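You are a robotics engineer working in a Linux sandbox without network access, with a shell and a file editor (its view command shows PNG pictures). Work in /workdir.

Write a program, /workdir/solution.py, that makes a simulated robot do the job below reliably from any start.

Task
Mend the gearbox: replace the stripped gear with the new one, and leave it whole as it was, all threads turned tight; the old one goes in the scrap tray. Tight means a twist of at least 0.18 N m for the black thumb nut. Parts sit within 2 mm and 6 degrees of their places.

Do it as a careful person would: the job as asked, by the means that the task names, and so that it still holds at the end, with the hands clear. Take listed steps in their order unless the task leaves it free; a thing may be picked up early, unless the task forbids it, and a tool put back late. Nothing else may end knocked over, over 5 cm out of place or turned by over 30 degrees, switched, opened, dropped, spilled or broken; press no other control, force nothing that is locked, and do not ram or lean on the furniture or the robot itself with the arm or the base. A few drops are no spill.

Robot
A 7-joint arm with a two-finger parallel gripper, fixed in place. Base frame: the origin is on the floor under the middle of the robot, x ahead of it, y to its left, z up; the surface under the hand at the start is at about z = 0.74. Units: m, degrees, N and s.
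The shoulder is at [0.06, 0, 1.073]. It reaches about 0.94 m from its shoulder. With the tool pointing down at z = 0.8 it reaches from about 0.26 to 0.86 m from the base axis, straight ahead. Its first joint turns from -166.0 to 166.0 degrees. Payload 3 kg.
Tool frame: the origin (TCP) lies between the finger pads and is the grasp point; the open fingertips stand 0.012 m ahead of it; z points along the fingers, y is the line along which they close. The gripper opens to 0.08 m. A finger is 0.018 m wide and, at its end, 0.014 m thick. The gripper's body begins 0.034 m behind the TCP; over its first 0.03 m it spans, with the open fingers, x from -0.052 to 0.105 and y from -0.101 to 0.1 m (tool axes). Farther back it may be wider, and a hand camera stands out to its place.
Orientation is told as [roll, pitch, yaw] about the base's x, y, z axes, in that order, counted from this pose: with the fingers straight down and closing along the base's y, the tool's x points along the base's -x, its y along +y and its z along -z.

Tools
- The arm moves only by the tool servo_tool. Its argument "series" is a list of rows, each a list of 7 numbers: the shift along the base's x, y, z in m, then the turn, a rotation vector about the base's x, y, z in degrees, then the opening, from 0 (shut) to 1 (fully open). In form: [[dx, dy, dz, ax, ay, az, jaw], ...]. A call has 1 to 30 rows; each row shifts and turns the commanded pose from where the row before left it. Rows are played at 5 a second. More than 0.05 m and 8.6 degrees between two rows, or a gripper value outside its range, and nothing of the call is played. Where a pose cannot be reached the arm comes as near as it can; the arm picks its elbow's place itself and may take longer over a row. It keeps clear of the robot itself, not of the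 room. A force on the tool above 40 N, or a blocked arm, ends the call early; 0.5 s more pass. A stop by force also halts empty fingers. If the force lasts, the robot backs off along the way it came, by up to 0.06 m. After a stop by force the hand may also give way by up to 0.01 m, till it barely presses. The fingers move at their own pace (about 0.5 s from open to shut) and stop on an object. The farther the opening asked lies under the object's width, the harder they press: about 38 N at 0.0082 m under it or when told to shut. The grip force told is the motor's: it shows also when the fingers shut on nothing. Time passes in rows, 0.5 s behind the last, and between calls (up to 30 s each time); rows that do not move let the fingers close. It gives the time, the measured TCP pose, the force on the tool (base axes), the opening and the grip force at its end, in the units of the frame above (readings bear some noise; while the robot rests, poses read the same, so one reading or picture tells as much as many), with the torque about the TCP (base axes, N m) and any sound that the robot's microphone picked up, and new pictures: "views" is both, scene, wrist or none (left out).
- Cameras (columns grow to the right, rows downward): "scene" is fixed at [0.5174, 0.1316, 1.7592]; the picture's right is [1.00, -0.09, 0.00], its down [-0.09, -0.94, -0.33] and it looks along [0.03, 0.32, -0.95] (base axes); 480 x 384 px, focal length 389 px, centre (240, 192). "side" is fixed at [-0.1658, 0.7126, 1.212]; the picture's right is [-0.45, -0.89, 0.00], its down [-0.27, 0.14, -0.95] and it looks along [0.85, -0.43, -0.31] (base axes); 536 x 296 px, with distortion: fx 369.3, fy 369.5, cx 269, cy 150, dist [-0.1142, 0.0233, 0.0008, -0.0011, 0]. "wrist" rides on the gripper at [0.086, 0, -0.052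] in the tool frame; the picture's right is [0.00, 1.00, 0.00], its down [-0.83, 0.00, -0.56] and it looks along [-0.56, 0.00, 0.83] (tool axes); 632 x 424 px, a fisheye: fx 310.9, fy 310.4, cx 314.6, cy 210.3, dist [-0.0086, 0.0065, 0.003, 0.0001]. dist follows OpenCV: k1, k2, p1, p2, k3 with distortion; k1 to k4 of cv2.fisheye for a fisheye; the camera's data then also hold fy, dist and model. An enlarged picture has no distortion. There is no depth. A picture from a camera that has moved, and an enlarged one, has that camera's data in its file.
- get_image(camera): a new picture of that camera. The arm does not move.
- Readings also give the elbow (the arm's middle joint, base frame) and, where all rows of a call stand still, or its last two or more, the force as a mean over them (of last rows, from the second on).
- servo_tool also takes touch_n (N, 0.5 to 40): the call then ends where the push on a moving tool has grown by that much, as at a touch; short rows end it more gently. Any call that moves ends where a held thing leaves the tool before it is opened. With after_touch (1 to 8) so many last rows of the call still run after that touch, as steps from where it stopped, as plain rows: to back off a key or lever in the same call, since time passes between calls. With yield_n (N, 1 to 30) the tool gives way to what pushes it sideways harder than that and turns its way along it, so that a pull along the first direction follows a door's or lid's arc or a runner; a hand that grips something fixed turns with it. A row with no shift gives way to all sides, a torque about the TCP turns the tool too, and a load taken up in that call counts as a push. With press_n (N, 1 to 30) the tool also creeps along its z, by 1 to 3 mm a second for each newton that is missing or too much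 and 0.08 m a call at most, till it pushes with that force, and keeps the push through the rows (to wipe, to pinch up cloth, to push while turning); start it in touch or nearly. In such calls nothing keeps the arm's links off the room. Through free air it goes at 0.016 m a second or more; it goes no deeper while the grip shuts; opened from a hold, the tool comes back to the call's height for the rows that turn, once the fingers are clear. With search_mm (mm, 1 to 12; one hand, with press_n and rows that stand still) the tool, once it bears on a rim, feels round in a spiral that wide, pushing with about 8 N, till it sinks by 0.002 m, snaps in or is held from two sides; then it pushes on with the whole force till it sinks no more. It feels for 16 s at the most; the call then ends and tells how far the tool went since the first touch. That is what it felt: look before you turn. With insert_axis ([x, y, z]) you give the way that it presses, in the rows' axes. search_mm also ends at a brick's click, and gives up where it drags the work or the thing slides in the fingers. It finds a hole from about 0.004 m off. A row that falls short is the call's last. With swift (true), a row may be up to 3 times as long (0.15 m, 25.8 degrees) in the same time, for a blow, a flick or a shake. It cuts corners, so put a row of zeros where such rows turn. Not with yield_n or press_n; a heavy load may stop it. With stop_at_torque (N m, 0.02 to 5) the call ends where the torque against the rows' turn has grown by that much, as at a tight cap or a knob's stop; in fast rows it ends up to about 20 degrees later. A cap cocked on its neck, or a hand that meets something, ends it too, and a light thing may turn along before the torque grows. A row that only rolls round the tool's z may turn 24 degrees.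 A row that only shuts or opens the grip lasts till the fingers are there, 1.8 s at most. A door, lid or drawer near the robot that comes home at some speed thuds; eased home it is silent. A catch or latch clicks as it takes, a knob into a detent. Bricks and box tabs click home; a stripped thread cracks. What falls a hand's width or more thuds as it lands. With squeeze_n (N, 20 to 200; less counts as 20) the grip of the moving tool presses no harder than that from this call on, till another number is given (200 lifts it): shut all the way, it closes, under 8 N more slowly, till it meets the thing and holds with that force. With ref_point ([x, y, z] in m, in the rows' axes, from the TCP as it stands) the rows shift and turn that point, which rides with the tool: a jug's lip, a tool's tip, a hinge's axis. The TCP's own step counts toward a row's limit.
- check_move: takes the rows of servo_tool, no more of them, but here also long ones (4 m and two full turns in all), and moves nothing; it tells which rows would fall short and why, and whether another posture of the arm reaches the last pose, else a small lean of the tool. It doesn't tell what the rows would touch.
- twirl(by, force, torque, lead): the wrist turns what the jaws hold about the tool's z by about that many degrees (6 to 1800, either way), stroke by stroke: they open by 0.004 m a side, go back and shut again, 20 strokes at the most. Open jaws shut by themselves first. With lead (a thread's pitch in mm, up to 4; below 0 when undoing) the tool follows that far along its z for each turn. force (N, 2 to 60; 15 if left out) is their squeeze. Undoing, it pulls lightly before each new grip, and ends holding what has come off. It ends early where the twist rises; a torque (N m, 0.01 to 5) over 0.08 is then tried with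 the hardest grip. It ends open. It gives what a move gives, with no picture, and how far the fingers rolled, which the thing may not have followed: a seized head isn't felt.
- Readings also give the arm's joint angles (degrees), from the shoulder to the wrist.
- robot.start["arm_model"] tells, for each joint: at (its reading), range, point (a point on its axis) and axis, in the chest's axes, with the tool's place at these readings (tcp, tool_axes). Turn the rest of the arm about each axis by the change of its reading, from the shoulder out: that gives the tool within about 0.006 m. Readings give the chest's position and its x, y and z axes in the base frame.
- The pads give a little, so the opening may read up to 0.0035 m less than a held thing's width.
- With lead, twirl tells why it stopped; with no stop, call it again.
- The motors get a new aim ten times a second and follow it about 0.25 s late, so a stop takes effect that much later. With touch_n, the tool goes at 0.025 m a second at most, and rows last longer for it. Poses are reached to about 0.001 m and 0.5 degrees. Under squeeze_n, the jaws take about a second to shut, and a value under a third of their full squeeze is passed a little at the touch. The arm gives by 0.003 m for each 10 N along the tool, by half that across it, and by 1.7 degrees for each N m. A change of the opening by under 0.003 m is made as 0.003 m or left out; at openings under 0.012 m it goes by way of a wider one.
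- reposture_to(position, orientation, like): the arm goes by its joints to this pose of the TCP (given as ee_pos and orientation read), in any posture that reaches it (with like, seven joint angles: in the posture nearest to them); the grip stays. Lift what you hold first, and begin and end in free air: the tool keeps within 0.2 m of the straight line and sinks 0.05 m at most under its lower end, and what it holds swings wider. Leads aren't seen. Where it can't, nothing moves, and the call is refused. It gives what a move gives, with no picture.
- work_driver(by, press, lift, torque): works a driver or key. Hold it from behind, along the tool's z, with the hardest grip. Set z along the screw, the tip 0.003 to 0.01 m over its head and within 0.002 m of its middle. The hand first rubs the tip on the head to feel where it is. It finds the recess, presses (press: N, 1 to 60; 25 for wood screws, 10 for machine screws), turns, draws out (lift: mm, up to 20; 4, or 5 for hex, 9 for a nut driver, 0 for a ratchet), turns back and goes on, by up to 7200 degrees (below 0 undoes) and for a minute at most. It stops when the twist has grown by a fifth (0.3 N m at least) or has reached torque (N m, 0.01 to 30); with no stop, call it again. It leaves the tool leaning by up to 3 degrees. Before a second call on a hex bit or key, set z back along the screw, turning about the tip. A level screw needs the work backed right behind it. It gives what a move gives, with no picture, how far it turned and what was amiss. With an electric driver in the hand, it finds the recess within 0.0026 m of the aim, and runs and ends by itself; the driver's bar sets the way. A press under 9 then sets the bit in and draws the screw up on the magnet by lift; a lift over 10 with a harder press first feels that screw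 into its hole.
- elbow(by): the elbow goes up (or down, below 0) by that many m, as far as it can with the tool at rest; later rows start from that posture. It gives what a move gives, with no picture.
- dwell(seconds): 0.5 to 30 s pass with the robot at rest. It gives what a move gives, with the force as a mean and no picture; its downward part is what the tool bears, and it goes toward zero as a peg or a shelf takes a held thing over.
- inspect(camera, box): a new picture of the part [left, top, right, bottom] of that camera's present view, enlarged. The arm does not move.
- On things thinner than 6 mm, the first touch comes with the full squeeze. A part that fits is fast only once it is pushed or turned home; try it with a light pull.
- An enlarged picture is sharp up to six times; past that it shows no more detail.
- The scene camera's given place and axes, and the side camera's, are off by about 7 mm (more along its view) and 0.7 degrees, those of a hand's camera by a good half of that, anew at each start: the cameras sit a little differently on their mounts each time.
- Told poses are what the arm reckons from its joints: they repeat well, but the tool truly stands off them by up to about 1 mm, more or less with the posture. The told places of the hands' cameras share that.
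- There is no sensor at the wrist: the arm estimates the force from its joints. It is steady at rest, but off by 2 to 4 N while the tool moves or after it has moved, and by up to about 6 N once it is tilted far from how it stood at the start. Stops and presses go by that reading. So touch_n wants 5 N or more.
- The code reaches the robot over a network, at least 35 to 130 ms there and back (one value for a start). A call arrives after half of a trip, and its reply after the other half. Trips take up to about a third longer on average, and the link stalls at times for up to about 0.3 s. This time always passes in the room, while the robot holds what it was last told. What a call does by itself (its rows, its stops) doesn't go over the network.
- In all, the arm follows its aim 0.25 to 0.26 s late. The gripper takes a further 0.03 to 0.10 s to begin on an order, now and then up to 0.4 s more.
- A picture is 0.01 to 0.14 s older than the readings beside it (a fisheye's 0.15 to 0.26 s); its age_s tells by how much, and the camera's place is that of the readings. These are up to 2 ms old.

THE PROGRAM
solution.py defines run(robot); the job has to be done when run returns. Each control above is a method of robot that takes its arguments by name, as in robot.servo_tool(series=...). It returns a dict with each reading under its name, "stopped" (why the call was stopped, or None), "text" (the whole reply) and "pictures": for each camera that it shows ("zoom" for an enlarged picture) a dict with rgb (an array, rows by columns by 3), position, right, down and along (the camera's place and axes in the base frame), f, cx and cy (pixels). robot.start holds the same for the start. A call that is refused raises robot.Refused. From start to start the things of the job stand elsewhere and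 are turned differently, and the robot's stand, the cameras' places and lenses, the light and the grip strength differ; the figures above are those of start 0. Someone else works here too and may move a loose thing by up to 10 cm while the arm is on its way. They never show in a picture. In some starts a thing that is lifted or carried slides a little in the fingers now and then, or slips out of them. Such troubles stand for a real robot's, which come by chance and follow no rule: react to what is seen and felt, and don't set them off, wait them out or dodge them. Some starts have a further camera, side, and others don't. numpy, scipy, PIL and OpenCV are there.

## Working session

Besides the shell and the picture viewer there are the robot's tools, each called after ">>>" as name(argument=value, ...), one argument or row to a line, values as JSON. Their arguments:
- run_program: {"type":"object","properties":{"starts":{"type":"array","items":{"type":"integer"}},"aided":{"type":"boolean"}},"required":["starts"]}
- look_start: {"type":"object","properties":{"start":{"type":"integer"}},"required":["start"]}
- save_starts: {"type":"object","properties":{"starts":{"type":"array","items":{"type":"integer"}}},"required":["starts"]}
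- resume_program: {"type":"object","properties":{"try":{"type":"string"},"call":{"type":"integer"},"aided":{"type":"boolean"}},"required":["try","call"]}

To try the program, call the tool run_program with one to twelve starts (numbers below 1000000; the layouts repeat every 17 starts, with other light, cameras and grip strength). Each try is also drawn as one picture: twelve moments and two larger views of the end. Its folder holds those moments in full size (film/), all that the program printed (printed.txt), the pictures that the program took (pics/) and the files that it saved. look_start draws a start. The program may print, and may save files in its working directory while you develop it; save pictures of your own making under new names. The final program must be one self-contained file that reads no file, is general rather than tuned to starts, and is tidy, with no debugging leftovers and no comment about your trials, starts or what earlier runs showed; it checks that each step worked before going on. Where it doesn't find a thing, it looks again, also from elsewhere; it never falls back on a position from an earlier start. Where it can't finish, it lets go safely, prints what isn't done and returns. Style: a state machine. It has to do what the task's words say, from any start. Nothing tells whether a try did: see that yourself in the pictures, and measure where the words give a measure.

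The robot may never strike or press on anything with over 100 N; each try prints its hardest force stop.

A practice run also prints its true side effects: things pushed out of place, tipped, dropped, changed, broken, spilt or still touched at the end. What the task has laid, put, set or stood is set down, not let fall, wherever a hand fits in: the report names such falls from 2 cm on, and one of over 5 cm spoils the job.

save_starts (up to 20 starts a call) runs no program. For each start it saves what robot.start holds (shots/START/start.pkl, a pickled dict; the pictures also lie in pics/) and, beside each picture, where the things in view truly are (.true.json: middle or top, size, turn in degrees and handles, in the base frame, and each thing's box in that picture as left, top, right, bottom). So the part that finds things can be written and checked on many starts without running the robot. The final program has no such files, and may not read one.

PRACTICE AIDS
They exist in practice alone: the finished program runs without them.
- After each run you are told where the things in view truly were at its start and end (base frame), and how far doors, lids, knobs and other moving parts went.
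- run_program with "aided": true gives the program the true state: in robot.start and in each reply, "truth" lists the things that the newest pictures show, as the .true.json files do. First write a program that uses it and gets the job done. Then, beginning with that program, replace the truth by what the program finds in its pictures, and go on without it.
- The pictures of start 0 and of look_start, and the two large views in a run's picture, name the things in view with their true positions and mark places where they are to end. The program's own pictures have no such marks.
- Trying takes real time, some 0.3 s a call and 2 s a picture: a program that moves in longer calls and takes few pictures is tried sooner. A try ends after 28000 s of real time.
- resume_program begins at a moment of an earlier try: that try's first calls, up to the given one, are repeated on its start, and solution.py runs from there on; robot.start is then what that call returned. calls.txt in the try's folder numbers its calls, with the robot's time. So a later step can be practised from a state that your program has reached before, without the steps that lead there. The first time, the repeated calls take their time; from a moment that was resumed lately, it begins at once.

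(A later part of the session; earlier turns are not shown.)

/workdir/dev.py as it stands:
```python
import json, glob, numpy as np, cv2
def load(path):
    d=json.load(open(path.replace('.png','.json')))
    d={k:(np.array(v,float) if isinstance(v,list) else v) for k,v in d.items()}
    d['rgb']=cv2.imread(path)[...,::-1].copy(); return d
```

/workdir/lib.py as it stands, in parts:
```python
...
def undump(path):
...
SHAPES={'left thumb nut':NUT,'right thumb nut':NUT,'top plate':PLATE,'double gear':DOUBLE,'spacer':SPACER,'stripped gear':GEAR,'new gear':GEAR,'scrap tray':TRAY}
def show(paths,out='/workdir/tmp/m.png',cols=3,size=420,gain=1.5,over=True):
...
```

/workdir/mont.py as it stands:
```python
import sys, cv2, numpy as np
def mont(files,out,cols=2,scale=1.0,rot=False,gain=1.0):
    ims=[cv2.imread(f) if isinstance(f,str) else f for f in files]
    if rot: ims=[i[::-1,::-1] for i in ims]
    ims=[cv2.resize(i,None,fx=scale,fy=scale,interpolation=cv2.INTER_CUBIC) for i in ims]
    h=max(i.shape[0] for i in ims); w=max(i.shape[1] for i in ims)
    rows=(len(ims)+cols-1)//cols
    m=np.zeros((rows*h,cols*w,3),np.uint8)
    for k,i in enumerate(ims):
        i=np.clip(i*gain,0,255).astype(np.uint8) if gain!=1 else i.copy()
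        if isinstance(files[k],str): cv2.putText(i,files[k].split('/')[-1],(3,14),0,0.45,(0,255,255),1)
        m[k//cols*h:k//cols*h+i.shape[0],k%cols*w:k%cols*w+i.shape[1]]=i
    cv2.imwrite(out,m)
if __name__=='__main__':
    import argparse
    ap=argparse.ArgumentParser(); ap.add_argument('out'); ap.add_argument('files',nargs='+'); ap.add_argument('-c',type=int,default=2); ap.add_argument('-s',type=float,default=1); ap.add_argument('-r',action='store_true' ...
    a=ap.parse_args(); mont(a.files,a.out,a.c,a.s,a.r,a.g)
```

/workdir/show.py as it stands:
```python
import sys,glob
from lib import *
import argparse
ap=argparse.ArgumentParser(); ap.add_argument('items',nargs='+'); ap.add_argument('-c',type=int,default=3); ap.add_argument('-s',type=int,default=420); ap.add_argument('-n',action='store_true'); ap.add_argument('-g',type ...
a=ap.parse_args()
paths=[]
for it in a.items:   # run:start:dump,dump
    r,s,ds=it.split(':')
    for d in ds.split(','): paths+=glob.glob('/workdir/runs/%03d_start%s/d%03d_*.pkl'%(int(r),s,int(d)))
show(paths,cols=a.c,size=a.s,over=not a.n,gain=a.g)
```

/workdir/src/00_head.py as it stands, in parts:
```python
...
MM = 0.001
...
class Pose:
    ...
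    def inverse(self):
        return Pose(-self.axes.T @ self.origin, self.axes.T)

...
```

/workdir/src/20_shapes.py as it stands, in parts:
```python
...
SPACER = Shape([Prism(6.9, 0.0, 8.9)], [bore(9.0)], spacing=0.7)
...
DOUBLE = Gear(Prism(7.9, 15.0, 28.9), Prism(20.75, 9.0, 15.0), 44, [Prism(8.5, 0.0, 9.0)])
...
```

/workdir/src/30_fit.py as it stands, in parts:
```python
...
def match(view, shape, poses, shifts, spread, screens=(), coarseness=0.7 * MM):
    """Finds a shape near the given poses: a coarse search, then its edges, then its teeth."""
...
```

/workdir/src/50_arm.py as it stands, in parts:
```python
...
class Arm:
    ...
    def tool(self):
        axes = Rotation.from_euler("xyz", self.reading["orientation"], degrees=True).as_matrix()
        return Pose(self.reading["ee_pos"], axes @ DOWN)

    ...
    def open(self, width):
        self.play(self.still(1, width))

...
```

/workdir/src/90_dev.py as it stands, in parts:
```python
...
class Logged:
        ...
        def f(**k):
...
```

```bash
cd /workdir
cat > ev.sh <<'E'
#!/bin/sh
# ev.sh run start pattern before after
grep -n -B${4:-3} -A${5:-3} -E "$3" runs/$1_start$2/log.txt | cut -c1-${W:-230}
E
for s in 170 171 179; do echo == $s; sh ev.sh 016 $s "stopped in row [0-9]+: (the force|a force|force)|above 40" 3 2; done; for s in 174 177; do echo == $s; cut -c1-150 runs/016_start$s/log.txt; done
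```

```text
== 170
144-   # plan [ 0.0001 -0.15   -0.0365] roll -96.974 lean 0.224 stretch 0.526 crowd 0.0
145-104 servo {'n': 12} 246.1 [0.5327, 0.3724, 0.7889] [0.4, 0.2, 134.7] F [0.74, 2.38, -0.12] Mz -0.13 w 0.0336 31.3 j 23 14 -85 e1.28 
146-105 servo {'n': 4} 247.4 [0.5322, 0.3726, 0.7678] [0.3, 0.2, 134.7] F [0.7, 2.2, 0.6] Mz 0.04 w 0.0336 31.3 j 23 13 -84 e1.27 
147:106 servo {'touch_n': 6.0, 'n': 6} 249.0 [0.5329, 0.3723, 0.7541] [0.4, 0.2, 134.7] F [0.7, 1.0, -0.6] Mz 0.13 w 0.0336 31.5 j 24 13 -84 e1.26 stopped in row 5: the force on the tool passed its limit at 40 N (the readings are 
148-   # park gap 0.099
149-   # DROP top plate
== 171
138-   # plan [ 0.0798 -0.19   -0.0359] roll -109.617 lean 0.2 stretch 0.515 crowd 0.0
139-99 servo {'n': 15} 229.7 [0.5933, 0.2523, 0.7892] [-0.1, 0.0, 134.9] F [0.29, -1.68, 0.29] Mz 0.02 w 0.0337 33.4 j 12 12 -100 e1.29 
140-100 servo {'n': 4} 231.1 [0.5934, 0.252, 0.7679] [-0.1, 0.0, 134.9] F [0.4, 1.4, 0.4] Mz 0.08 w 0.0337 33.4 j 13 11 -99 e1.28 
141:101 servo {'touch_n': 6.0, 'n': 6} 232.7 [0.5938, 0.2525, 0.7544] [-0.1, 0.0, 134.9] F [1.3, -0.4, 0.3] Mz 0.05 w 0.0338 33.9 j 13 10 -99 e1.27 stopped in row 5: the force on the tool passed its limit at 40 N (the readings are
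142-   # park gap 0.0
143-   # DROP top plate
== 179
136-   # plan [-0.02   -0.1799 -0.0364] roll -94.746 lean 0.3 stretch 0.43 crowd 0.0
137-97 servo {'n': 14} 227.3 [0.5598, -0.0408, 0.7888] [0.3, 0.0, 90.1] F [0.13, -0.92, -2.05] Mz 0.08 w 0.0336 35.2 j -22 15 -81 e1.33 
138-98 servo {'n': 4} 228.6 [0.56, -0.0405, 0.7679] [0.3, 0.0, 90.1] F [-0.3, -1.7, -2.0] Mz 0.07 w 0.0336 34.6 j -21 13 -80 e1.31 
139:99 servo {'touch_n': 6.0, 'n': 6} 230.1 [0.56, -0.0409, 0.7542] [0.3, 0.0, 90.1] F [-0.4, -0.9, -0.1] Mz 0.03 w 0.0336 35.2 j -20 12 -79 e1.30 stopped in row 5: the force on the tool passed its limit at 40 N (the readings are 
140-   # park gap 0.202
141-   # DROP top plate
== 174
   # STATE find_gearbox left thumb nut
1 inspect {'camera': 'scene', 'box': [140, 107, 246, 213]}
   # coarse [0.1528 0.7387 0.7879] 0.185 0.767
   # STATE measure_gearbox left thumb nut
2 servo {'n': 1} 1.4 [-0.1681, 0.3748, 1.0631] [0.0, 0.0, 0.0] F [0.03, 0.0, -0.01] Mz 0.0 w 0.08 0.0 j 53 60 92 e1.34 
REFUSED reposture_to {'position': [0.12540863477923306, 0.5203888290218823, 1.01], 'orientation': [0.0, 0.0, 132.85763565306428], 'like': [82.85763565
3 servo {'n': 17} 4.5 [-0.0811, 0.4174, 1.0467] [-0.1, 0.0, 39.1] F [0.1, -1.7, -0.2] Mz 0.12 w 0.08 0.0 j 16 66 19 e1.16 out of reach, approached as 
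4 elbow {'by': 0.1} 5.3 [-0.0814, 0.4173, 1.0468] [-0.1, 0.0, 39.0] F [0.0, -1.7, -0.1] Mz 0.12 w 0.08 0.1 j 16 66 19 e1.16 out of reach, approached a
REFUSED reposture_to {'position': [0.12540863477923306, 0.5203888290218823, 1.01], 'orientation': [0.0, 0.0, 132.85763565306428], 'like': [82.85763565
5 servo {'n': 12} 7.4 [-0.03, 0.4435, 1.0379] [0.0, 0.0, 62.7] F [0.5, -1.4, -0.4] Mz 0.04 w 0.08 0.0 j 0 63 -15 e1.06 out of reach, approached as far
6 elbow {'by': 0.1} 8.2 [-0.0301, 0.4434, 1.038] [0.0, 0.0, 62.6] F [0.5, -1.5, -0.2] Mz 0.03 w 0.08 0.2 j 0 63 -15 e1.06 out of reach, approached as 
7 servo {'n': 10} 9.4 [0.0133, 0.507, 1.0168] [0.1, 0.1, 64.9] F [-1.0, -0.7, -0.6] Mz -0.06 w 0.08 0.0 j -6 72 -17 e1.13 out of reach, approached as 
8 inspect {'camera': 'wrist', 'box': [207, 220, 379, 392]}
9 servo {'n': 9} 10.9 [0.0144, 0.5078, 1.0149] [0.0, 0.0, 63.9] F [-0.7, -1.1, -0.4] Mz -0.05 w 0.08 0.0 j -7 72 -16 e1.13 out of reach, approached as
10 inspect {'camera': 'wrist', 'box': [225, 247, 359, 381]}
11 servo {'n': 12} 14.6 [-0.0536, 0.5095, 1.0142] [0.2, 0.2, 143.6] F [1.71, -1.19, -0.88] Mz 0.02 w 0.08 0.0 j 0 75 -86 e1.16 
12 inspect {'camera': 'wrist', 'box': [0, 57, 146, 203]}
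13 servo {'n': 21} 19.0 [-0.0017, 0.5083, 1.0143] [-0.1, 0.2, -101.2] F [0.1, 0.2, -0.2] Mz 0.03 w 0.08 0.1 j -4 74 -208 e1.15 out of reach, approache
14 inspect {'camera': 'wrist', 'box': [363, 0, 539, 176]}
15 servo {'n': 12} 20.8 [0.0133, 0.5084, 1.0142] [0.0, 0.1, -117.4] F [-1.5, -1.9, 0.0] Mz 0.02 w 0.08 0.1 j -5 73 -194 e1.14 out of reach, approached
16 inspect {'camera': 'wrist', 'box': [281, 0, 457, 176]}
17 servo {'n': 5} 23.1 [-0.0549, 0.5089, 1.0141] [0.0, 0.2, -117.3] F [0.49, -1.17, -0.2] Mz 0.06 w 0.08 0.0 j 0 75 -186 e1.15 
18 inspect {'camera': 'wrist', 'box': [332, 0, 500, 168]}
   # SETBACK the gearbox was not seen from enough sides
   # STATE give_up left thumb nut
== 177
   # STATE find_gearbox left thumb nut
1 inspect {'camera': 'scene', 'box': [157, 134, 251, 228]}
   # coarse [0.0492 0.6979 0.7963] 0.447 0.825
   # STATE measure_gearbox left thumb nut
2 servo {'n': 1} 1.6 [-0.1931, 0.3619, 1.1002] [-0.2, 0.0, 0.2] F [-0.04, 0.02, -0.03] Mz 0.0 w 0.08 0.1 j 54 58 94 e1.33 
REFUSED reposture_to {'position': [0.05254908098756299, 0.4779428024481933, 1.01], 'orientation': [0.0, 0.0, 140.88134301319826], 'like': [90.88134301
3 servo {'n': 18} 5.2 [-0.0828, 0.4141, 1.06] [-0.2, 0.3, 63.5] F [-0.5, -0.2, 0.3] Mz 0.0 w 0.08 0.1 j 17 65 -4 e1.17 out of reach, approached as far
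4 elbow {'by': 0.1} 6.1 [-0.0829, 0.4139, 1.0601] [-0.2, 0.3, 63.4] F [-0.6, -0.2, 0.2] Mz 0.0 w 0.08 0.1 j 17 65 -4 e1.17 out of reach, approached as
REFUSED reposture_to {'position': [0.05254908098756299, 0.4779428024481933, 1.01], 'orientation': [0.0, 0.0, 140.88134301319826], 'like': [90.88134301
5 servo {'n': 10} 8.3 [-0.0308, 0.4385, 1.0405] [0.1, 0.1, 92.9] F [-0.6, -0.2, -1.5] Mz 0.04 w 0.08 0.0 j 0 62 -45 e1.07 out of reach, approached as 
6 elbow {'by': 0.1} 9.2 [-0.0313, 0.4383, 1.0408] [0.0, 0.1, 92.8] F [-0.2, 0.3, -2.7] Mz 0.04 w 0.08 0.1 j 0 62 -45 e1.07 out of reach, approached as
7 servo {'n': 8} 10.4 [-0.0032, 0.5184, 1.0093] [0.0, 0.0, 88.9] F [0.4, -0.5, 0.9] Mz 0.13 w 0.08 0.1 j -6 74 -39 e1.13 out of reach, approached as f
8 inspect {'camera': 'wrist', 'box': [172, 164, 374, 366]}
9 servo {'n': 9} 12.5 [-0.0006, 0.5253, 0.9712] [-0.3, 0.0, 65.4] F [-1.0, -0.6, 1.0] Mz 0.18 w 0.08 0.1 j -7 76 -16 e1.09 out of reach, approached as
10 inspect {'camera': 'wrist', 'box': [238, 199, 418, 379]}
11 servo {'n': 13} 16.4 [-0.0682, 0.5263, 0.9716] [0.1, 0.0, 145.5] F [1.38, 0.05, -1.28] Mz 0.02 w 0.08 0.0 j 0 81 -86 e1.15 
12 inspect {'camera': 'wrist', 'box': [7, 57, 205, 255]}
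13 servo {'n': 21} 20.7 [-0.0166, 0.5253, 0.9715] [-0.2, 0.2, -99.7] F [0.3, -1.5, -3.0] Mz 0.07 w 0.08 0.0 j -4 80 -208 e1.14 out of reach, approache
14 inspect {'camera': 'wrist', 'box': [260, 0, 506, 246]}
15 servo {'n': 13} 22.6 [-0.0041, 0.5252, 0.9717] [-0.1, 0.2, -114.3] F [-0.4, 0.4, -0.7] Mz 0.0 w 0.08 0.0 j -6 77 -196 e1.11 out of reach, approache
16 inspect {'camera': 'wrist', 'box': [207, 0, 453, 246]}
17 servo {'n': 5} 25.0 [-0.0717, 0.5258, 0.9711] [-0.1, 0.1, -114.3] F [1.55, -0.8, 0.99] Mz 0.12 w 0.08 0.2 j 0 80 -187 e1.14 
18 inspect {'camera': 'wrist', 'box': [276, 0, 510, 234]}
   # SETBACK the gearbox was not seen from enough sides
   # STATE give_up left thumb nut
```

```bash
cd /workdir; grep -h -E "REFUSED" runs/016_start174/log.txt | head -1 | cut -c180-; sed -n '7p' runs/016_start174/log.txt | cut -c120-; grep -h "^106 " runs/016_start170/log.txt | cut -c140-; python3 - <<'E'
import pickle,numpy as np
np.set_printoptions(suppress=True,precision=3,linewidth=200)
for s in range(17):
    d=pickle.load(open(f'/workdir/shots/{s}/start.pkl','rb'))
    print(s,d['ee_pos'],d['joint angles'],d['elbow'])
print(d['arm_model'])
E
```

```text
 60.0, -50.0]} it found no way there; nothing moved
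16 out of reach, approached as far as the arm can: row 6 (row 6: the arm would meet the robot's body; short by 0.02 m and 8.0 degrees)
.26 stopped in row 5: the force on the tool passed its limit at 40 N (the readings are from after the stop); the commanded pose is now the measured one
0 [0.1874, 0.3469, 1.0843] [69.7, -32.4, 0.1, 148.2, 0.2, 64.3, 69.7] [0.0251, -0.0939, 1.3839]
1 [0.3536, 0.3372, 1.059] [48.7, -16.4, 0.3, 138.4, 0.1, 58.1, 48.9] [0.0531, -0.0071, 1.3988]
2 [0.3678, 0.3167, 1.0238] [45.4, -14.8, 0.4, 142.4, 0.1, 52.5, 45.8] [0.0591, 0.0002, 1.4]
3 [-0.2356, 0.417, 1.0359] [39.6, 55.3, 101.6, 124.1, -55.0, 79.6, -195.9] [0.202, 0.2219, 1.2658]
4 [0.1222, 0.4523, 1.0822] [76.1, -16.2, 5.7, 134.5, 1.8, 61.6, 80.7] [0.0501, -0.007, 1.399]
5 [0.3549, 0.3305, 1.0467] [48.7, -16.3, -0.4, 140.2, -0.1, 56.1, 48.4] [0.054, -0.008, 1.399]
6 [0.1321, 0.5369, 1.0231] [81.2, 1.9, 1.1, 123.7, -0.1, 54.3, 82.4] [0.073, 0.0919, 1.386]
7 [0.2234, 0.33, 1.0486] [62.5, -30.6, 1.2, 152.3, 0.7, 58.3, 63.2] [0.0169, -0.0792, 1.387]
8 [0.3706, 0.0732, 1.0904] [24.6, -44.0, -10.0, 154.4, -7.3, 69.3, 19.9] [-0.0802, -0.0801, 1.3571]
9 [0.3768, 0.0552, 1.1116] [15.9, -43.7, -5.1, 151.5, -3.8, 72.0, 13.3] [-0.091, -0.051, 1.358]
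10 [0.3866, 0.2934, 1.0164] [41.2, -14.6, 0.7, 143.4, 0.2, 51.3, 41.7] [0.059, 0.0008, 1.4]
11 [-0.186, 0.3661, 1.0519] [54.5, -39.4, 62.4, 137.7, 37.4, 68.2, 94.7] [-0.099, -0.0972, 1.3411]
12 [0.0117, 0.4017, 1.0303] [59.6, -27.2, 36.2, 147.5, 18.9, 56.5, 82.0] [-0.0251, -0.0491, 1.385]
13 [0.3857, 0.1182, 1.0178] [19.5, -32.7, 0.4, 158.6, 0.2, 53.9, 19.6] [-0.035, -0.033, 1.3841]
14 [-0.1147, 0.4613, 1.0528] [63.3, -11.6, 45.8, 130.5, 9.8, 58.1, 103.3] [0.0039, 0.0201, 1.3941]
15 [-0.0338, 0.4773, 1.0526] [76.8, -10.1, 23.6, 132.0, 4.9, 57.3, 97.5] [0.0321, 0.0261, 1.3968]
16 [0.2109, 0.3546, 1.0962] [66.3, -30.0, 0.6, 144.5, 0.4, 65.4, 66.8] [0.024, -0.079, 1.3878]
{'at': [66.31, -30.0, 0.6, 144.55, 0.36, 65.38, 66.77], 'range': [[-164.0, 164.0], [-99.0, 99.0], [-164.0, 164.0], [6.0, 174.0], [-164.0, 164.0], [-33.0, 179.0], [-209.0, 119.0]], 'point': [[0.06, 0.0, 0.0], [0.06, 0.0, 0.0], [-0.0035, -0.1447, 0.2737], [0.0244, -0.0789, 0.3149], [0.1758, 0.2735, 0.2304], [0.1758, 0.2735, 0.2304], [0.2106, 0.3545, 0.1235]], 'axis': [[0.0, 0.0, 1.0], [-0.9157, 0.4019, 0.0], [-0.2009, -0.4578, 0.866], [-0.9193, 0.3935, -0.0053], [0.3599, 0.8353, -0.4155], [-0.9183, 0.3959, 0.0004], [0.0001, 0.0012, -1.0]], 'slides': [False, False, False, False, False, False, False], 'tcp': [0.2106, 0.3546, 0.0235], 'tool_axes': [[-1.0, 0.0016, -0.0001], [0.0016, 1.0, 0.0012], [0.0001, 0.0012, -1.0]]}
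```

View /workdir/runs/016_start174/film.png

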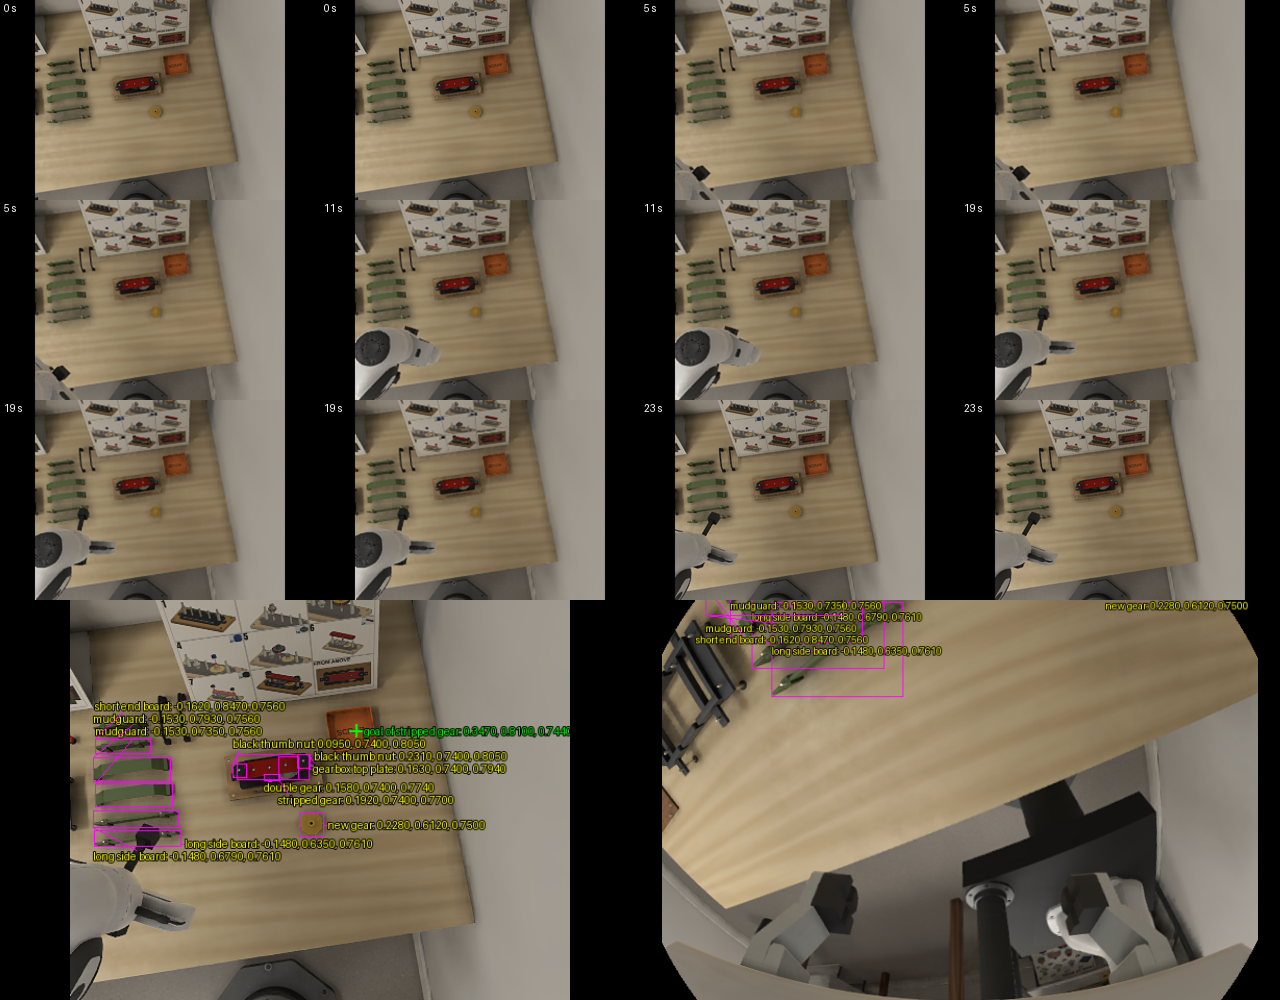

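```bash
cd /workdir; W=200 sh ev.sh 016 183 "SETBACK" 14 16 | grep -v "@ dump"; echo; W=200 sh ev.sh 016 181 "STATE scrap" 0 75 | grep -v -E "@ dump|patch" | head -80
```

```text
203-   # STATE choose stripped gear
204-   # STATE scrap stripped gear
205-   # plan [ 0.1857  0.0714 -0.0196] roll -149.925 lean 9.0 stretch 0.701 crowd 0.0
206-136 servo {'n': 13} 288.7 [0.7615, -0.3973, 0.8453] [-0.4, 9.0, 120.6] F [1.36, 2.47, -0.08] Mz 0.11 w 0.0146 31.1 j -33 8 -142 e1.16 
207-137 inspect {'camera': 'wrist', 'box': [175, 71, 455, 351]}
208-   # look scrap tray [-2.3794  1.9184  0.    ] [ 0.7614 -0.3975  0.74  ] 0.885
210-138 inspect {'camera': 'wrist', 'box': [208, 206, 426, 424]}
211-   # hand stripped gear [ 0.2388 -0.3349 -0.1485] [ 0.4766 -0.3349 22.4528] [-0.0077 -0.0027 -1.    ] 0.717
213-   # plan [ 0.1847  0.0687 -0.0208] roll -164.994 lean 6.0 stretch 0.704 crowd 0.0
214-139 servo {'n': 6} 292.0 [0.7591, -0.3955, 0.7991] [-0.1, 5.8, 135.5] F [0.65, 2.37, -1.18] Mz 0.11 w 0.0146 30.9 j -35 12 -158 e1.12 
215-140 servo {'touch_n': 6.0, 'n': 10} 294.6 [0.7605, -0.3974, 0.7664] [-0.2, 6.0, 135.5] F [1.4, 0.2, 4.4] Mz 0.13 w 0.0146 30.7 j -35 12 -159 e1.09 
216-   # tray gap -2.797
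217:   # SETBACK the gear did not reach the tray's floor
218-   # STATE recover stripped gear
219-141 servo {'n': 5} 296.1 [0.7596, -0.3958, 0.8019] [-0.1, 5.8, 135.5] F [-0.6, 1.9, -2.4] Mz 0.0 w 0.0146 31.4 j -35 12 -158 e1.12 
220-   # STATE choose stripped gear
221-   # STATE scrap stripped gear
222-   # plan [ 0.1847  0.0687 -0.0208] roll -164.994 lean 6.0 stretch 0.704 crowd 0.0
223-142 servo {'n': 6} 298.4 [0.7592, -0.3963, 0.8441] [-0.1, 5.8, 135.5] F [0.01, 2.34, 0.23] Mz 0.02 w 0.0146 31.0 j -36 12 -158 e1.14 
224-143 inspect {'camera': 'wrist', 'box': [173, 62, 457, 346]}
225-   # look scrap tray [ 1.3443 -0.71    0.    ] [ 0.7627 -0.3982  0.74  ] 0.85
227-144 inspect {'camera': 'wrist', 'box': [207, 206, 425, 424]}
228-   # hand stripped gear [-1.0743 -0.082  -0.0835] [-0.5977 -0.4169 22.3693] [ 0.073   0.0021 -0.9973] 0.702
230-   # plan [ 0.1855  0.0707 -0.0192] roll 0.028 lean 6.0 stretch 0.705 crowd 0.0
231-145 servo {'n': 25} 305.5 [0.7619, -0.3964, 0.8002] [-0.5, -6.0, -29.0] F [-1.29, 2.28, -1.24] Mz 0.14 w 0.0146 31.5 j -23 -10 -4 e1.12 
232-146 servo {'n': 2} 306.4 [0.762, -0.3975, 0.802] [0.2, -6.3, -29.7] F [-0.1, 2.7, -2.6] Mz 0.04 w 0.0146 31.0 j -24 -10 -4 e1.12 
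233-147 servo {'touch_n': 6.0, 'n': 10} 309.0 [0.7616, -0.3971, 0.7699] [0.2, -6.2, -29.7] F [-1.1, 2.5, -1.0] Mz 0.1 w 0.0146 31.3 j -24 -10 -4 e1.09 stopped in row 10: TOUCH

204:   # STATE scrap stripped gear
205-   # plan [ 0.1869  0.0685 -0.018 ] roll -164.945 lean 15.0 stretch 0.704 crowd 0.0
206-136 servo {'n': 13} 300.0 [0.2509, 0.8071, 0.8479] [-0.2, 15.1, -118.4] F [0.42, -0.63, -0.14] Mz -0.02 w 0.0148 28.4 j 68 16 -154 e1.14 
207-137 inspect {'camera': 'wrist', 'box': [176, 88, 448, 360]}
208-   # look scrap tray [-2.5019  0.1593  0.    ] [0.2502 0.8114 0.7402] 0.81
210-138 inspect {'camera': 'wrist', 'box': [199, 204, 419, 424]}
211-   # hand stripped gear [ 0.2425  0.3952 -0.7093] [ 0.4383  0.3952 21.3903] [-0.014   0.0043 -0.9999] 0.674
213-   # plan [ 0.184   0.069  -0.0184] roll -164.913 lean 15.0 stretch 0.704 crowd 0.0
214-139 servo {'n': 6} 303.4 [0.248, 0.8078, 0.802] [-0.2, 15.1, -117.9] F [0.99, 0.08, -0.42] Mz 0.11 w 0.0148 28.8 j 68 15 -154 e1.11 
215-140 servo {'touch_n': 6.0, 'n': 10} 306.6 [0.2483, 0.8084, 0.767] [-0.3, 15.2, -117.9] F [1.5, 1.3, 4.0] Mz 0.1 w 0.0148 25.7 j 69 15 -154 e1.08 
216-   # tray gap -4.829
217-   # SETBACK the gear did not reach the tray's floor
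218-   # STATE recover stripped gear
219-141 servo {'n': 5} 308.2 [0.2477, 0.808, 0.8049] [-0.2, 15.1, -117.9] F [0.2, 0.3, -1.2] Mz 0.09 w 0.0148 25.9 j 68 15 -153 e1.11 
220-   # STATE choose stripped gear
221:   # STATE scrap stripped gear
222-   # plan [ 0.184   0.069  -0.0184] roll -164.913 lean 15.0 stretch 0.704 crowd 0.0
223-142 servo {'n': 6} 310.5 [0.248, 0.8077, 0.8469] [-0.2, 15.2, -117.9] F [0.14, 0.67, 0.5] Mz 0.03 w 0.0148 25.8 j 67 16 -153 e1.14 
224-143 inspect {'camera': 'wrist', 'box': [176, 89, 450, 363]}
225-   # look scrap tray [-2.0932 -5.059   0.    ] [0.2481 0.8063 0.7402] 0.835
227-144 inspect {'camera': 'wrist', 'box': [199, 202, 421, 424]}
228-   # hand stripped gear [-2.9013 -0.5055 -0.1324] [-2.463  -0.1102 21.258 ] [ 0.1777  0.0071 -0.9841] 0.648
230-   # plan [ 0.1831  0.0636 -0.0159] roll 0.003 lean 12.0 stretch 0.705 crowd 0.0
231-145 servo {'n': 25} 317.7 [0.2471, 0.8025, 0.8049] [-0.4, -11.8, 77.4] F [1.01, 0.19, -0.04] Mz 0.01 w 0.0148 25.8 j 79 -4 -2 e1.12 
232-146 servo {'n': 2} 318.7 [0.2471, 0.8033, 0.8042] [-0.2, -12.3, 76.9] F [-0.3, -0.3, -0.5] Mz -0.18 w 0.0148 25.9 j 79 -4 -1 e1.12 
233-147 servo {'touch_n': 6.0, 'n': 10} 321.5 [0.2471, 0.8038, 0.7733] [-0.2, -12.3, 76.9] F [0.9, -0.7, -0.3] Mz 0.13 w 0.0148 25.4 j 79 -4 -1 e1.09 stopped in row 10: TOUCH
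234-   # tray gap -1.02
235-   # DROP stripped gear
236-148 servo {'n': 1} 322.5 [0.2471, 0.8038, 0.7734] [-0.2, -12.3, 76.9] F [0.97, -0.61, -0.02] Mz 0.13 w 0.0277 0.1 j 79 -4 -1 e1.09 
237-149 servo {'n': 4} 323.9 [0.2472, 0.8034, 0.8083] [-0.2, -12.3, 76.9] F [0.3, -0.3, -0.1] Mz 0.09 w 0.0277 0.1 j 79 -4 -1 e1.12 
238-150 servo {'n': 3} 325.1 [0.2471, 0.803, 0.8289] [-0.2, -12.3, 76.9] F [0.01, -0.58, -0.33] Mz -0.02 w 0.0497 0.1 j 79 -4 -1 e1.13 
239-151 inspect {'camera': 'wrist', 'box': [211, 99, 413, 301]}
240-   # look stripped gear [ 2.0842 -2.4483  0.    ] [0.2509 0.8081 0.7442] 0.605
242-   # in tray [-0.0028 -0.0017  0.004 ]
243-   # STATE choose stripped gear
244-   # STATE fetch new gear
245-   # plan [ 0.0781  0.0973 -0.0256] roll -180.0 lean 21.0 stretch 0.7 crowd 0.893
246-152 servo {'n': 28} 332.3 [0.1428, 0.8369, 0.8096] [0.0, 21.1, -95.6] F [0.55, -0.51, -1.17] Mz 0.12 w 0.0468 0.1 j 68 26 -165 e1.11 
247-153 inspect {'camera': 'wrist', 'box': [217, 176, 403, 362]}
248-   # look new gear [0.848  2.9389 0.    ] [0.1436 0.8428 0.7402] 0.78
250-   # plan [ 0.0783  0.1004 -0.0256] roll -164.95 lean 21.0 stretch 0.705 crowd 0.183
251-154 servo {'n': 2} 333.9 [0.1431, 0.8399, 0.81] [0.0, 21.2, -111.0] F [1.2, -0.4, 0.1] Mz 0.05 w 0.0281 0.0 j 73 20 -147 e1.11 
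252-155 servo {'n': 4} 335.4 [0.1425, 0.84, 0.7868] [0.0, 21.2, -110.9] F [1.2, -1.2, -0.5] Mz 0.12 w 0.0281 0.0 j 74 20 -147 e1.09 
253-156 servo {'touch_n': 8.0, 'n': 6} 337.3 [0.143, 0.84, 0.7646] [0.0, 21.2, -110.9] F [-0.2, -0.1, 0.8] Mz 0.18 w 0.0281 0.0 j 74 19 -148 e1.07 
254-157 servo {'squeeze_n': 32.0, 'n': 1} 338.7 [0.1431, 0.84, 0.7647] [0.0, 21.2, -110.9] F [-0.06, -0.06, 0.86] Mz 0.15 w 0.0155 27.5 j 74 19 -148 e1.07 
255-   # PICK new gear
256-158 servo {'n': 4} 340.1 [0.1428, 0.8396, 0.7845] [0.1, 21.1, -110.9] F [0.6, 0.0, -1.8] Mz -0.04 w 0.0155 27.5 j 74 20 -147 e1.09 
257-   # STATE choose new gear
258-   # STATE park new gear
259-   # plan [ 0.1972 -0.1598 -0.0255] roll -104.746 lean 21.2 stretch 0.525 crowd 0.0
260-159 servo {'n': 19} 342.0 [0.1778, 0.7646, 0.8449] [0.0, 21.3, -132.1] F [0.7, -0.1, -0.5] Mz -0.03 w 0.0 32.1 j 73 10 -121 e1.21 stopped in row 6: the held thing left the tool; the commanded pose
261-   # SETBACK the arm was stopped: stopped in row 6: the held thing left the tool; the commanded pose is now the measured one
262-   # STATE recover new gear
263-160 servo {'n': 1} 343.0 [0.1776, 0.7647, 0.845] [0.1, 21.3, -132.1] F [0.57, -0.08, -0.33] Mz -0.03 w 0.0281 0.0 j 73 10 -121 e1.21 
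264-161 servo {'n': 5} 344.6 [0.1775, 0.7643, 0.8852] [0.1, 21.3, -132.0] F [0.9, -0.7, -1.7] Mz 0.04 w 0.0281 0.1 j 72 12 -122 e1.24 
265-   # STATE choose new gear
266-   # STATE search new gear
267-162 servo {'n': 1} 345.9 [0.1776, 0.7644, 0.8853] [0.1, 21.3, -132.0] F [0.9, -0.64, -1.57] Mz 0.03 w 0.0799 0.1 j 72 12 -122 e1.24 
268-163 servo {'n': 1} 346.7 [0.1775, 0.7644, 0.8853] [0.1, 21.3, -132.0] F [0.9, -0.6, -1.4] Mz 0.04 w 0.0799 0.1 j 72 12 -122 e1.24 
269-164 servo {'n': 20} 351.3 [0.0941, 0.5397, 1.0204] [0.1, -0.1, 89.9] F [0.48, 0.09, -0.31] Mz 0.11 w 0.0799 0.0 j 85 0 -3 e1.39 
270-165 get_image {'camera': 'wrist'}
271-166 servo {'n': 7} 353.5 [0.0946, 0.7388, 1.0199] [0.1, 0.0, 89.9] F [0.32, 0.27, 0.24] Mz 0.16 w 0.0799 0.1 j 87 0 -2 e1.27 
272-167 get_image {'camera': 'wrist'}
290-   # STATE choose new gear
291-   # STATE fetch new gear
292-   # plan [ 0.1078  0.1461 -0.025 ] roll -180.0 lean 33.0 stretch 0.729 crowd 1.591
293-   # SETBACK the place is out of reach
294-   # STATE recover new gear
295-168 servo {'n': 1} 355.4 [0.0946, 0.7387, 1.02] [0.1, 0.0, 89.9] F [0.08, -0.13, -0.14] Mz 0.16 w 0.0799 0.0 j 87 0 -2 e1.27 
296-169 servo {'n': 5} 357.1 [0.0946, 0.7395, 1.0607] [0.1, -0.1, 89.9] F [-0.2, 0.6, 0.2] Mz 0.14 w 0.0799 0.1 j 87 0 -2 e1.27 
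```

```bash
cd /workdir; ls runs/016_start181/film runs/016_start181/pics | tr '\n' ' ' | cut -c1-900; python3 - <<'E'
from lib import *
import glob
for p in sorted(glob.glob('/workdir/runs/016_start181/d*_chart.pkl'))[1:2]:
    print([t for t in undump(p)['truth'] if 'new' in t['name']])
E
```

```text
runs/016_start181/film: 00_0s.png 01_26s.png 02_45s.png 03_73s.png 04_93s.png 05_119s.png 06_141s.png 07_178s.png 08_214s.png 09_267s.png 10_318s.png 11_377s.png  runs/016_start181/pics: 000_scene.json 000_scene.png 000_side.json 000_side.png 000_wrist.json 000_wrist.png 001_zoom.json 001_zoom.png 006_zoom.json 006_zoom.png 008_zoom.json 008_zoom.png 011_zoom.json 011_zoom.png 014_zoom.json 014_zoom.png 016_zoom.json 016_zoom.png 019_zoom.json 019_zoom.png 028_wrist.json 028_wrist.png 030_wrist.json 030_wrist.png 033_zoom.json 033_zoom.png 079_zoom.json 079_zoom.png 120_zoom.json 120_zoom.png 134_zoom.json 134_zoom.png 147_zoom.json 147_zoom.png 163_zoom.json 163_zoom.png 171_zoom.json 171_zoom.png 172_zoom.json 172_zoom.png 177_zoom.json 177_zoom.png 178_zoom.json 178_zoom.png 186_zoom.json 186_zoom.png 188_zoom.json 188_zoom.png 201_wrist.json 201_wrist.png 204_wrist.json 204_wrist.png
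[{'name': 'new gear', 'centre': [0.169, 0.883, 0.753], 'size': [0.049, 0.047, 0.02], 'yaw': 132.0, 'tilt': 144, 'foot_top_z': [0.727, 0.779]}]
```

```bash
cd /workdir; python3 mont.py tmp/m.png runs/016_start181/pics/204_wrist.png runs/016_start181/film/11_377s.png -c 2 -g 1.3
```

```text
(no output)
```

View /workdir/tmp/m.png

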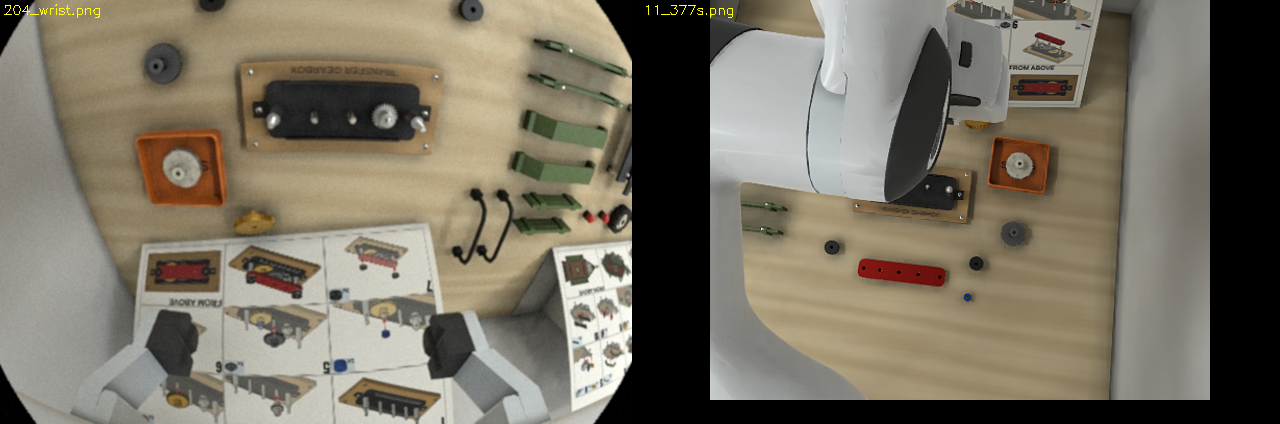

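```bash
cd /workdir; cat > stat.py <<'E'
import sys,glob,re
import numpy as np
def nums(s): return [float(x) for x in re.findall(r'-?\d+\.?\d*(?:e-?\d+)?',s)]
for run in sys.argv[1:]:
  for d in sorted(glob.glob('/workdir/runs/%03d_start*'%int(run)),key=lambda d:int(d.split('start')[1])):
    L=open(d+'/log.txt').read().split('\n'); out=[]; t=0; pick=None; q=[]; gaps=[]; held=0; pos=None; dist=0; tot=0
    for l in L:
        m=re.match(r'\d+ \w+ \{.*?\} ([\d.]+) \[(.*?)\]',l)
        if m:
            t=float(m[1]); p=np.array(nums(m[2]))
            if pick is not None and pos is not None: dist+=np.linalg.norm(p-pos)
            pos=p
            if 'left the tool' in l and pick is not None:
                out.append('SLIP %s +%.0fs %.2fm z%.3f%s'%(pick[1],t-pick[0],dist,p[2],' thud' if 'thud' in l else '')); held+=t-pick[0]; tot+=dist; pick=None
            if 'passed its limit' in l: out.append('FORCE@%d'%int(l.split()[0]))
            if 'out of reach' in l: out.append('short@%d'%int(l.split()[0]))
            if 'crack' in l: out.append('CRACK')
        if '# PICK' in l: pick=(t,l.split('PICK ')[1][:9]); dist=0
        if '# DROP' in l and pick: held+=t-pick[0]; tot+=dist; pick=None
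        m=re.match(r'   # (hand|look) ([a-z ]+) \[(.*?)\] (.*)',l)
        if m:
            dv=np.array(nums(m[3])); qq=max(nums(m[4].split(']')[-1]) or [0]); q.append((qq,m[1][0]+':'+m[2][:8]))
            if m[1]=='hand' and np.linalg.norm(dv)>2.5: out.append('slide %s %s'%(m[2][:9],np.round(dv,1)))
            if m[1]=='look' and np.linalg.norm(dv)>6.5: out.append('off %s %s'%(m[2][:9],np.round(dv,0)))
        if '# fit gap' in l: gaps.append(round(nums(l)[0],1))
        if 'SETBACK' in l and 'left the tool' not in l:
            s='!'+l.split('SETBACK ')[1][:50]
            if s not in out: out.append(s)
    print(d.split('start')[1],'t%.0f held %.0fs %.1fm'%(t,held,tot),'minq',' '.join('%.2f %s'%x for x in sorted(q)[:2]),'gaps',gaps,'|','; '.join(out))
E
mv stat.py st.py; python3 st.py 16
```

```text
170 t701 held 141s 3.4m minq 0.05 l:right th 0.66 l:stripped gaps [0.3, 12.7, -0.7, 32.7, 0.2, -0.1, 0.6, 0.7] | short@57; short@95; FORCE@106; short@109; short@134; short@165; off right thu [-11.  -4.   0.]; short@245; short@271; short@304
171 t626 held 123s 2.9m minq 0.62 l:stripped 0.65 l:stripped gaps [0.3, -0.0, 0.2, -0.0, 0.6, 0.2] | short@58; FORCE@101; short@116; off stripped  [-6. -3.  0.]; short@147; short@271
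173 t645 held 129s 3.0m minq 0.66 l:stripped 0.70 l:stripped gaps [0.1, -0.8, -0.1, 0.1, 3.2, 0.1, 0.3] | short@57; short@91; short@104; short@117; short@130; short@277
174 t23 held 0s 0.0m minq  gaps [] | short@3; short@4; short@5; short@6; short@7; short@9; short@13; short@15; !the gearbox was not seen from enough sides
175 t650 held 130s 3.4m minq 0.52 h:double g 0.61 l:stripped gaps [0.4, -0.4, 0.1, -0.1, 0.3, 0.1] | short@57; short@91; short@104; short@117; short@130; slide double ge [-1.4  0.3 -4.6]; short@280
176 t624 held 122s 3.2m minq 0.71 l:stripped 0.74 h:stripped gaps [-0.0, 12.8, -0.6, -0.0, -0.2, 0.6, 0.5] | short@57; short@90; short@103
177 t25 held 0s 0.0m minq  gaps [] | short@3; short@4; short@5; short@6; short@7; short@9; short@13; short@15; !the gearbox was not seen from enough sides
179 t623 held 117s 3.0m minq 0.65 l:stripped 0.70 l:stripped gaps [0.2, -0.4, 0.5, -0.3, -0.1, 0.4] | short@57; FORCE@99; short@102; short@115; short@130; short@270
180 t665 held 127s 3.5m minq 0.57 h:double g 0.68 l:stripped gaps [0.3, -0.7, -0.1, 0.1, 0.5, -0.0] | short@57; short@91; SLIP new gear +3s 0.06m z0.801; short@178; slide double ge [-1.8 -0.1 -5.3]; short@293
181 t377 held 72s 1.7m minq 0.60 l:stripped 0.65 h:stripped gaps [] | short@57; short@90; short@128; !the gear did not reach the tray's floor; slide stripped  [-2.9 -0.5 -0.1]; SLIP new gear +3s 0.12m z0.845; !the place is out of reach; short@175; short@177; short@179; short@181; short@183; short@185; short@187
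182 t655 held 130s 3.0m minq 0.59 h:double g 0.69 l:stripped gaps [-0.1, -0.7, 38.5, -0.1, -0.6, 0.1, 0.1] | short@57; short@90; short@181; slide double ge [-1.9  0.4 -3.2]; slide double ge [ 1.8 -0.4  3.2]; short@208; short@228; short@245; short@279
183 t623 held 126s 3.0m minq 0.67 l:stripped 0.70 h:stripped gaps [0.3, -0.1, 0.1, -0.3, 0.3, 0.1] | short@57; short@90; short@103; short@128; !the gear did not reach the tray's floor; short@267
```

```bash
cd /workdir; sed -i "s/if 'out of reach' in l:/if 'out of reach' in l and ' servo ' in l:/" st.py; cat > tmp/t14.py <<'E'
import sys; sys.path.insert(0,'/workdir')
from lib import *
import glob
NAMES={'left thumb nut':'black thumb nut','right thumb nut':'black thumb nut','top plate':'gearbox top plate','spacer':'shaft collar'}
def true_of(d,near):
    c=[t for t in d['truth'] if t['name']==NAMES.get(d['shape'],d['shape']) and 'centre' in t]
    return min(c,key=lambda t:np.linalg.norm(np.array(t['centre'])-near)) if c else None
if __name__=='__main__':
  for p in sorted(glob.glob('/workdir/runs/%03d_*/d*_hand.pkl'%int(sys.argv[1]))):
    d=undump(p); sh=SHAPES[d['shape']]; f=d['fit']; c=f.pose([0,0,sh.height/2]); t=true_of(d,c); tool=d['tool']
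    if sh not in (DOUBLE,SPACER): continue
    e=(c-t['centre'])@tool.axes/MM if t else None
    h=tool.inverse()@f.pose; g=tool.inverse()@d['guess']
    print(p[-21:-9],d['shape'][:8].ljust(8),'err',np.round(e,1) if t else None,'held',np.round(h.origin/MM,1),'guess',np.round(g.origin/MM,1),'tilt',round(np.degrees(h.axes[0,2]),1),t and t['tilt'],'q %.2f'%f.quality)
E
python3 tmp/t14.py 16
```

```text
tart170/d016 spacer   err [-2.2  0.5  1. ] held [-0.5  0.5 14.6] guess [ 1.3 -0.  13.8] tilt -1.7 0 q 0.91
tart170/d019 double g err [ 1.   0.6 -0.9] held [-0.4  0.8 28.8] guess [-0.1  0.  29. ] tilt -1.1 1 q 0.88
tart171/d015 spacer   err [-1.6  0.4  0.2] held [-0.5  0.  13.1] guess [ 0.7  0.  13.3] tilt -1.8 0 q 0.97
tart171/d018 double g err [-0.3  0.7 -1.1] held [ 0.4  0.1 28.8] guess [ 0.1  0.  28.7] tilt -0.6 0 q 0.87
tart173/d015 spacer   err [-1.9 -0.8  0.4] held [-1.4 -0.  14.5] guess [ 0.1  0.  13.6] tilt -1.6 0 q 0.97
tart173/d018 double g err [-0.8 -0.7 -0.8] held [-0.3 -0.3 29. ] guess [-0.5  0.  28.7] tilt -0.9 0 q 0.89
tart175/d015 spacer   err [-1.7  0.6  0.3] held [-1.2  0.2 14.6] guess [ 0.  -0.  14.2] tilt -1.2 0 q 0.95
tart175/d018 double g err [ 0.7  0.5 -4.6] held [-2.4  0.3 24.3] guess [-1.   0.  28.9] tilt 11.9 0 q 0.52
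tart175/d020 double g err [-0.3  0.3 -0.8] held [ 0.9 -0.  29.4] guess [ 0.3  0.  29.5] tilt -0.8 0 q 0.80
tart176/d015 spacer   err [-1.4  0.6  0.3] held [-1.   0.3 13.3] guess [ 0.6  0.  12.8] tilt -1.6 0 q 0.98
tart176/d018 double g err [-0.3 -0.  -0.2] held [ 0.7  0.5 29.2] guess [ 0.2  0.  29.4] tilt -0.9 0 q 0.90
tart179/d015 spacer   err [-1.2 -0.3 -0.3] held [-1.7 -0.1 14.7] guess [-1.   0.  14.3] tilt -1.4 0 q 0.96
tart179/d018 double g err [-0.2 -0.4 -0.7] held [ 0.  -0.2 28.7] guess [-0.2  0.  29.3] tilt -0.4 1 q 0.86
tart180/d017 spacer   err [-0.9 -0.1  1.1] held [-0.8 -0.5 14.1] guess [ 0.3  0.  13.4] tilt -1.5 0 q 0.94
tart180/d020 double g err [ 1.9 -0.7 -4.2] held [-1.8 -0.1 23.7] guess [ 0.1 -0.  29. ] tilt 12.4 1 q 0.57
tart180/d022 double g err [ 0.6 -0.6  0.1] held [ 0.6 -0.1 29.2] guess [ 0.2  0.  29.2] tilt -0.5 0 q 0.87
tart182/d015 spacer   err [-1.5  0.2 -0.1] held [-1.3  0.1 14.3] guess [ 0.1 -0.  13.7] tilt -1.5 0 q 0.98
tart182/d018 double g err [ 0.3  0.1 -3.8] held [-2.5  0.4 25.7] guess [-0.6 -0.  28.9] tilt 9.5 0 q 0.59
tart182/d019 double g err [ 0.2 -0.4 -0.1] held [-0.7 -0.  28.9] guess [-2.5  0.4 25.7] tilt -1.0 10 q 0.90
tart183/d017 spacer   err [-1.5 -0.6  0.1] held [-1.6 -0.6 13.3] guess [-0.1  0.  13. ] tilt -1.6 0 q 0.95
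tart183/d020 double g err [-0.2 -0.8 -0.4] held [-0.1 -0.4 29.1] guess [-0.3  0.  29.2] tilt -0.8 1 q 0.86
```

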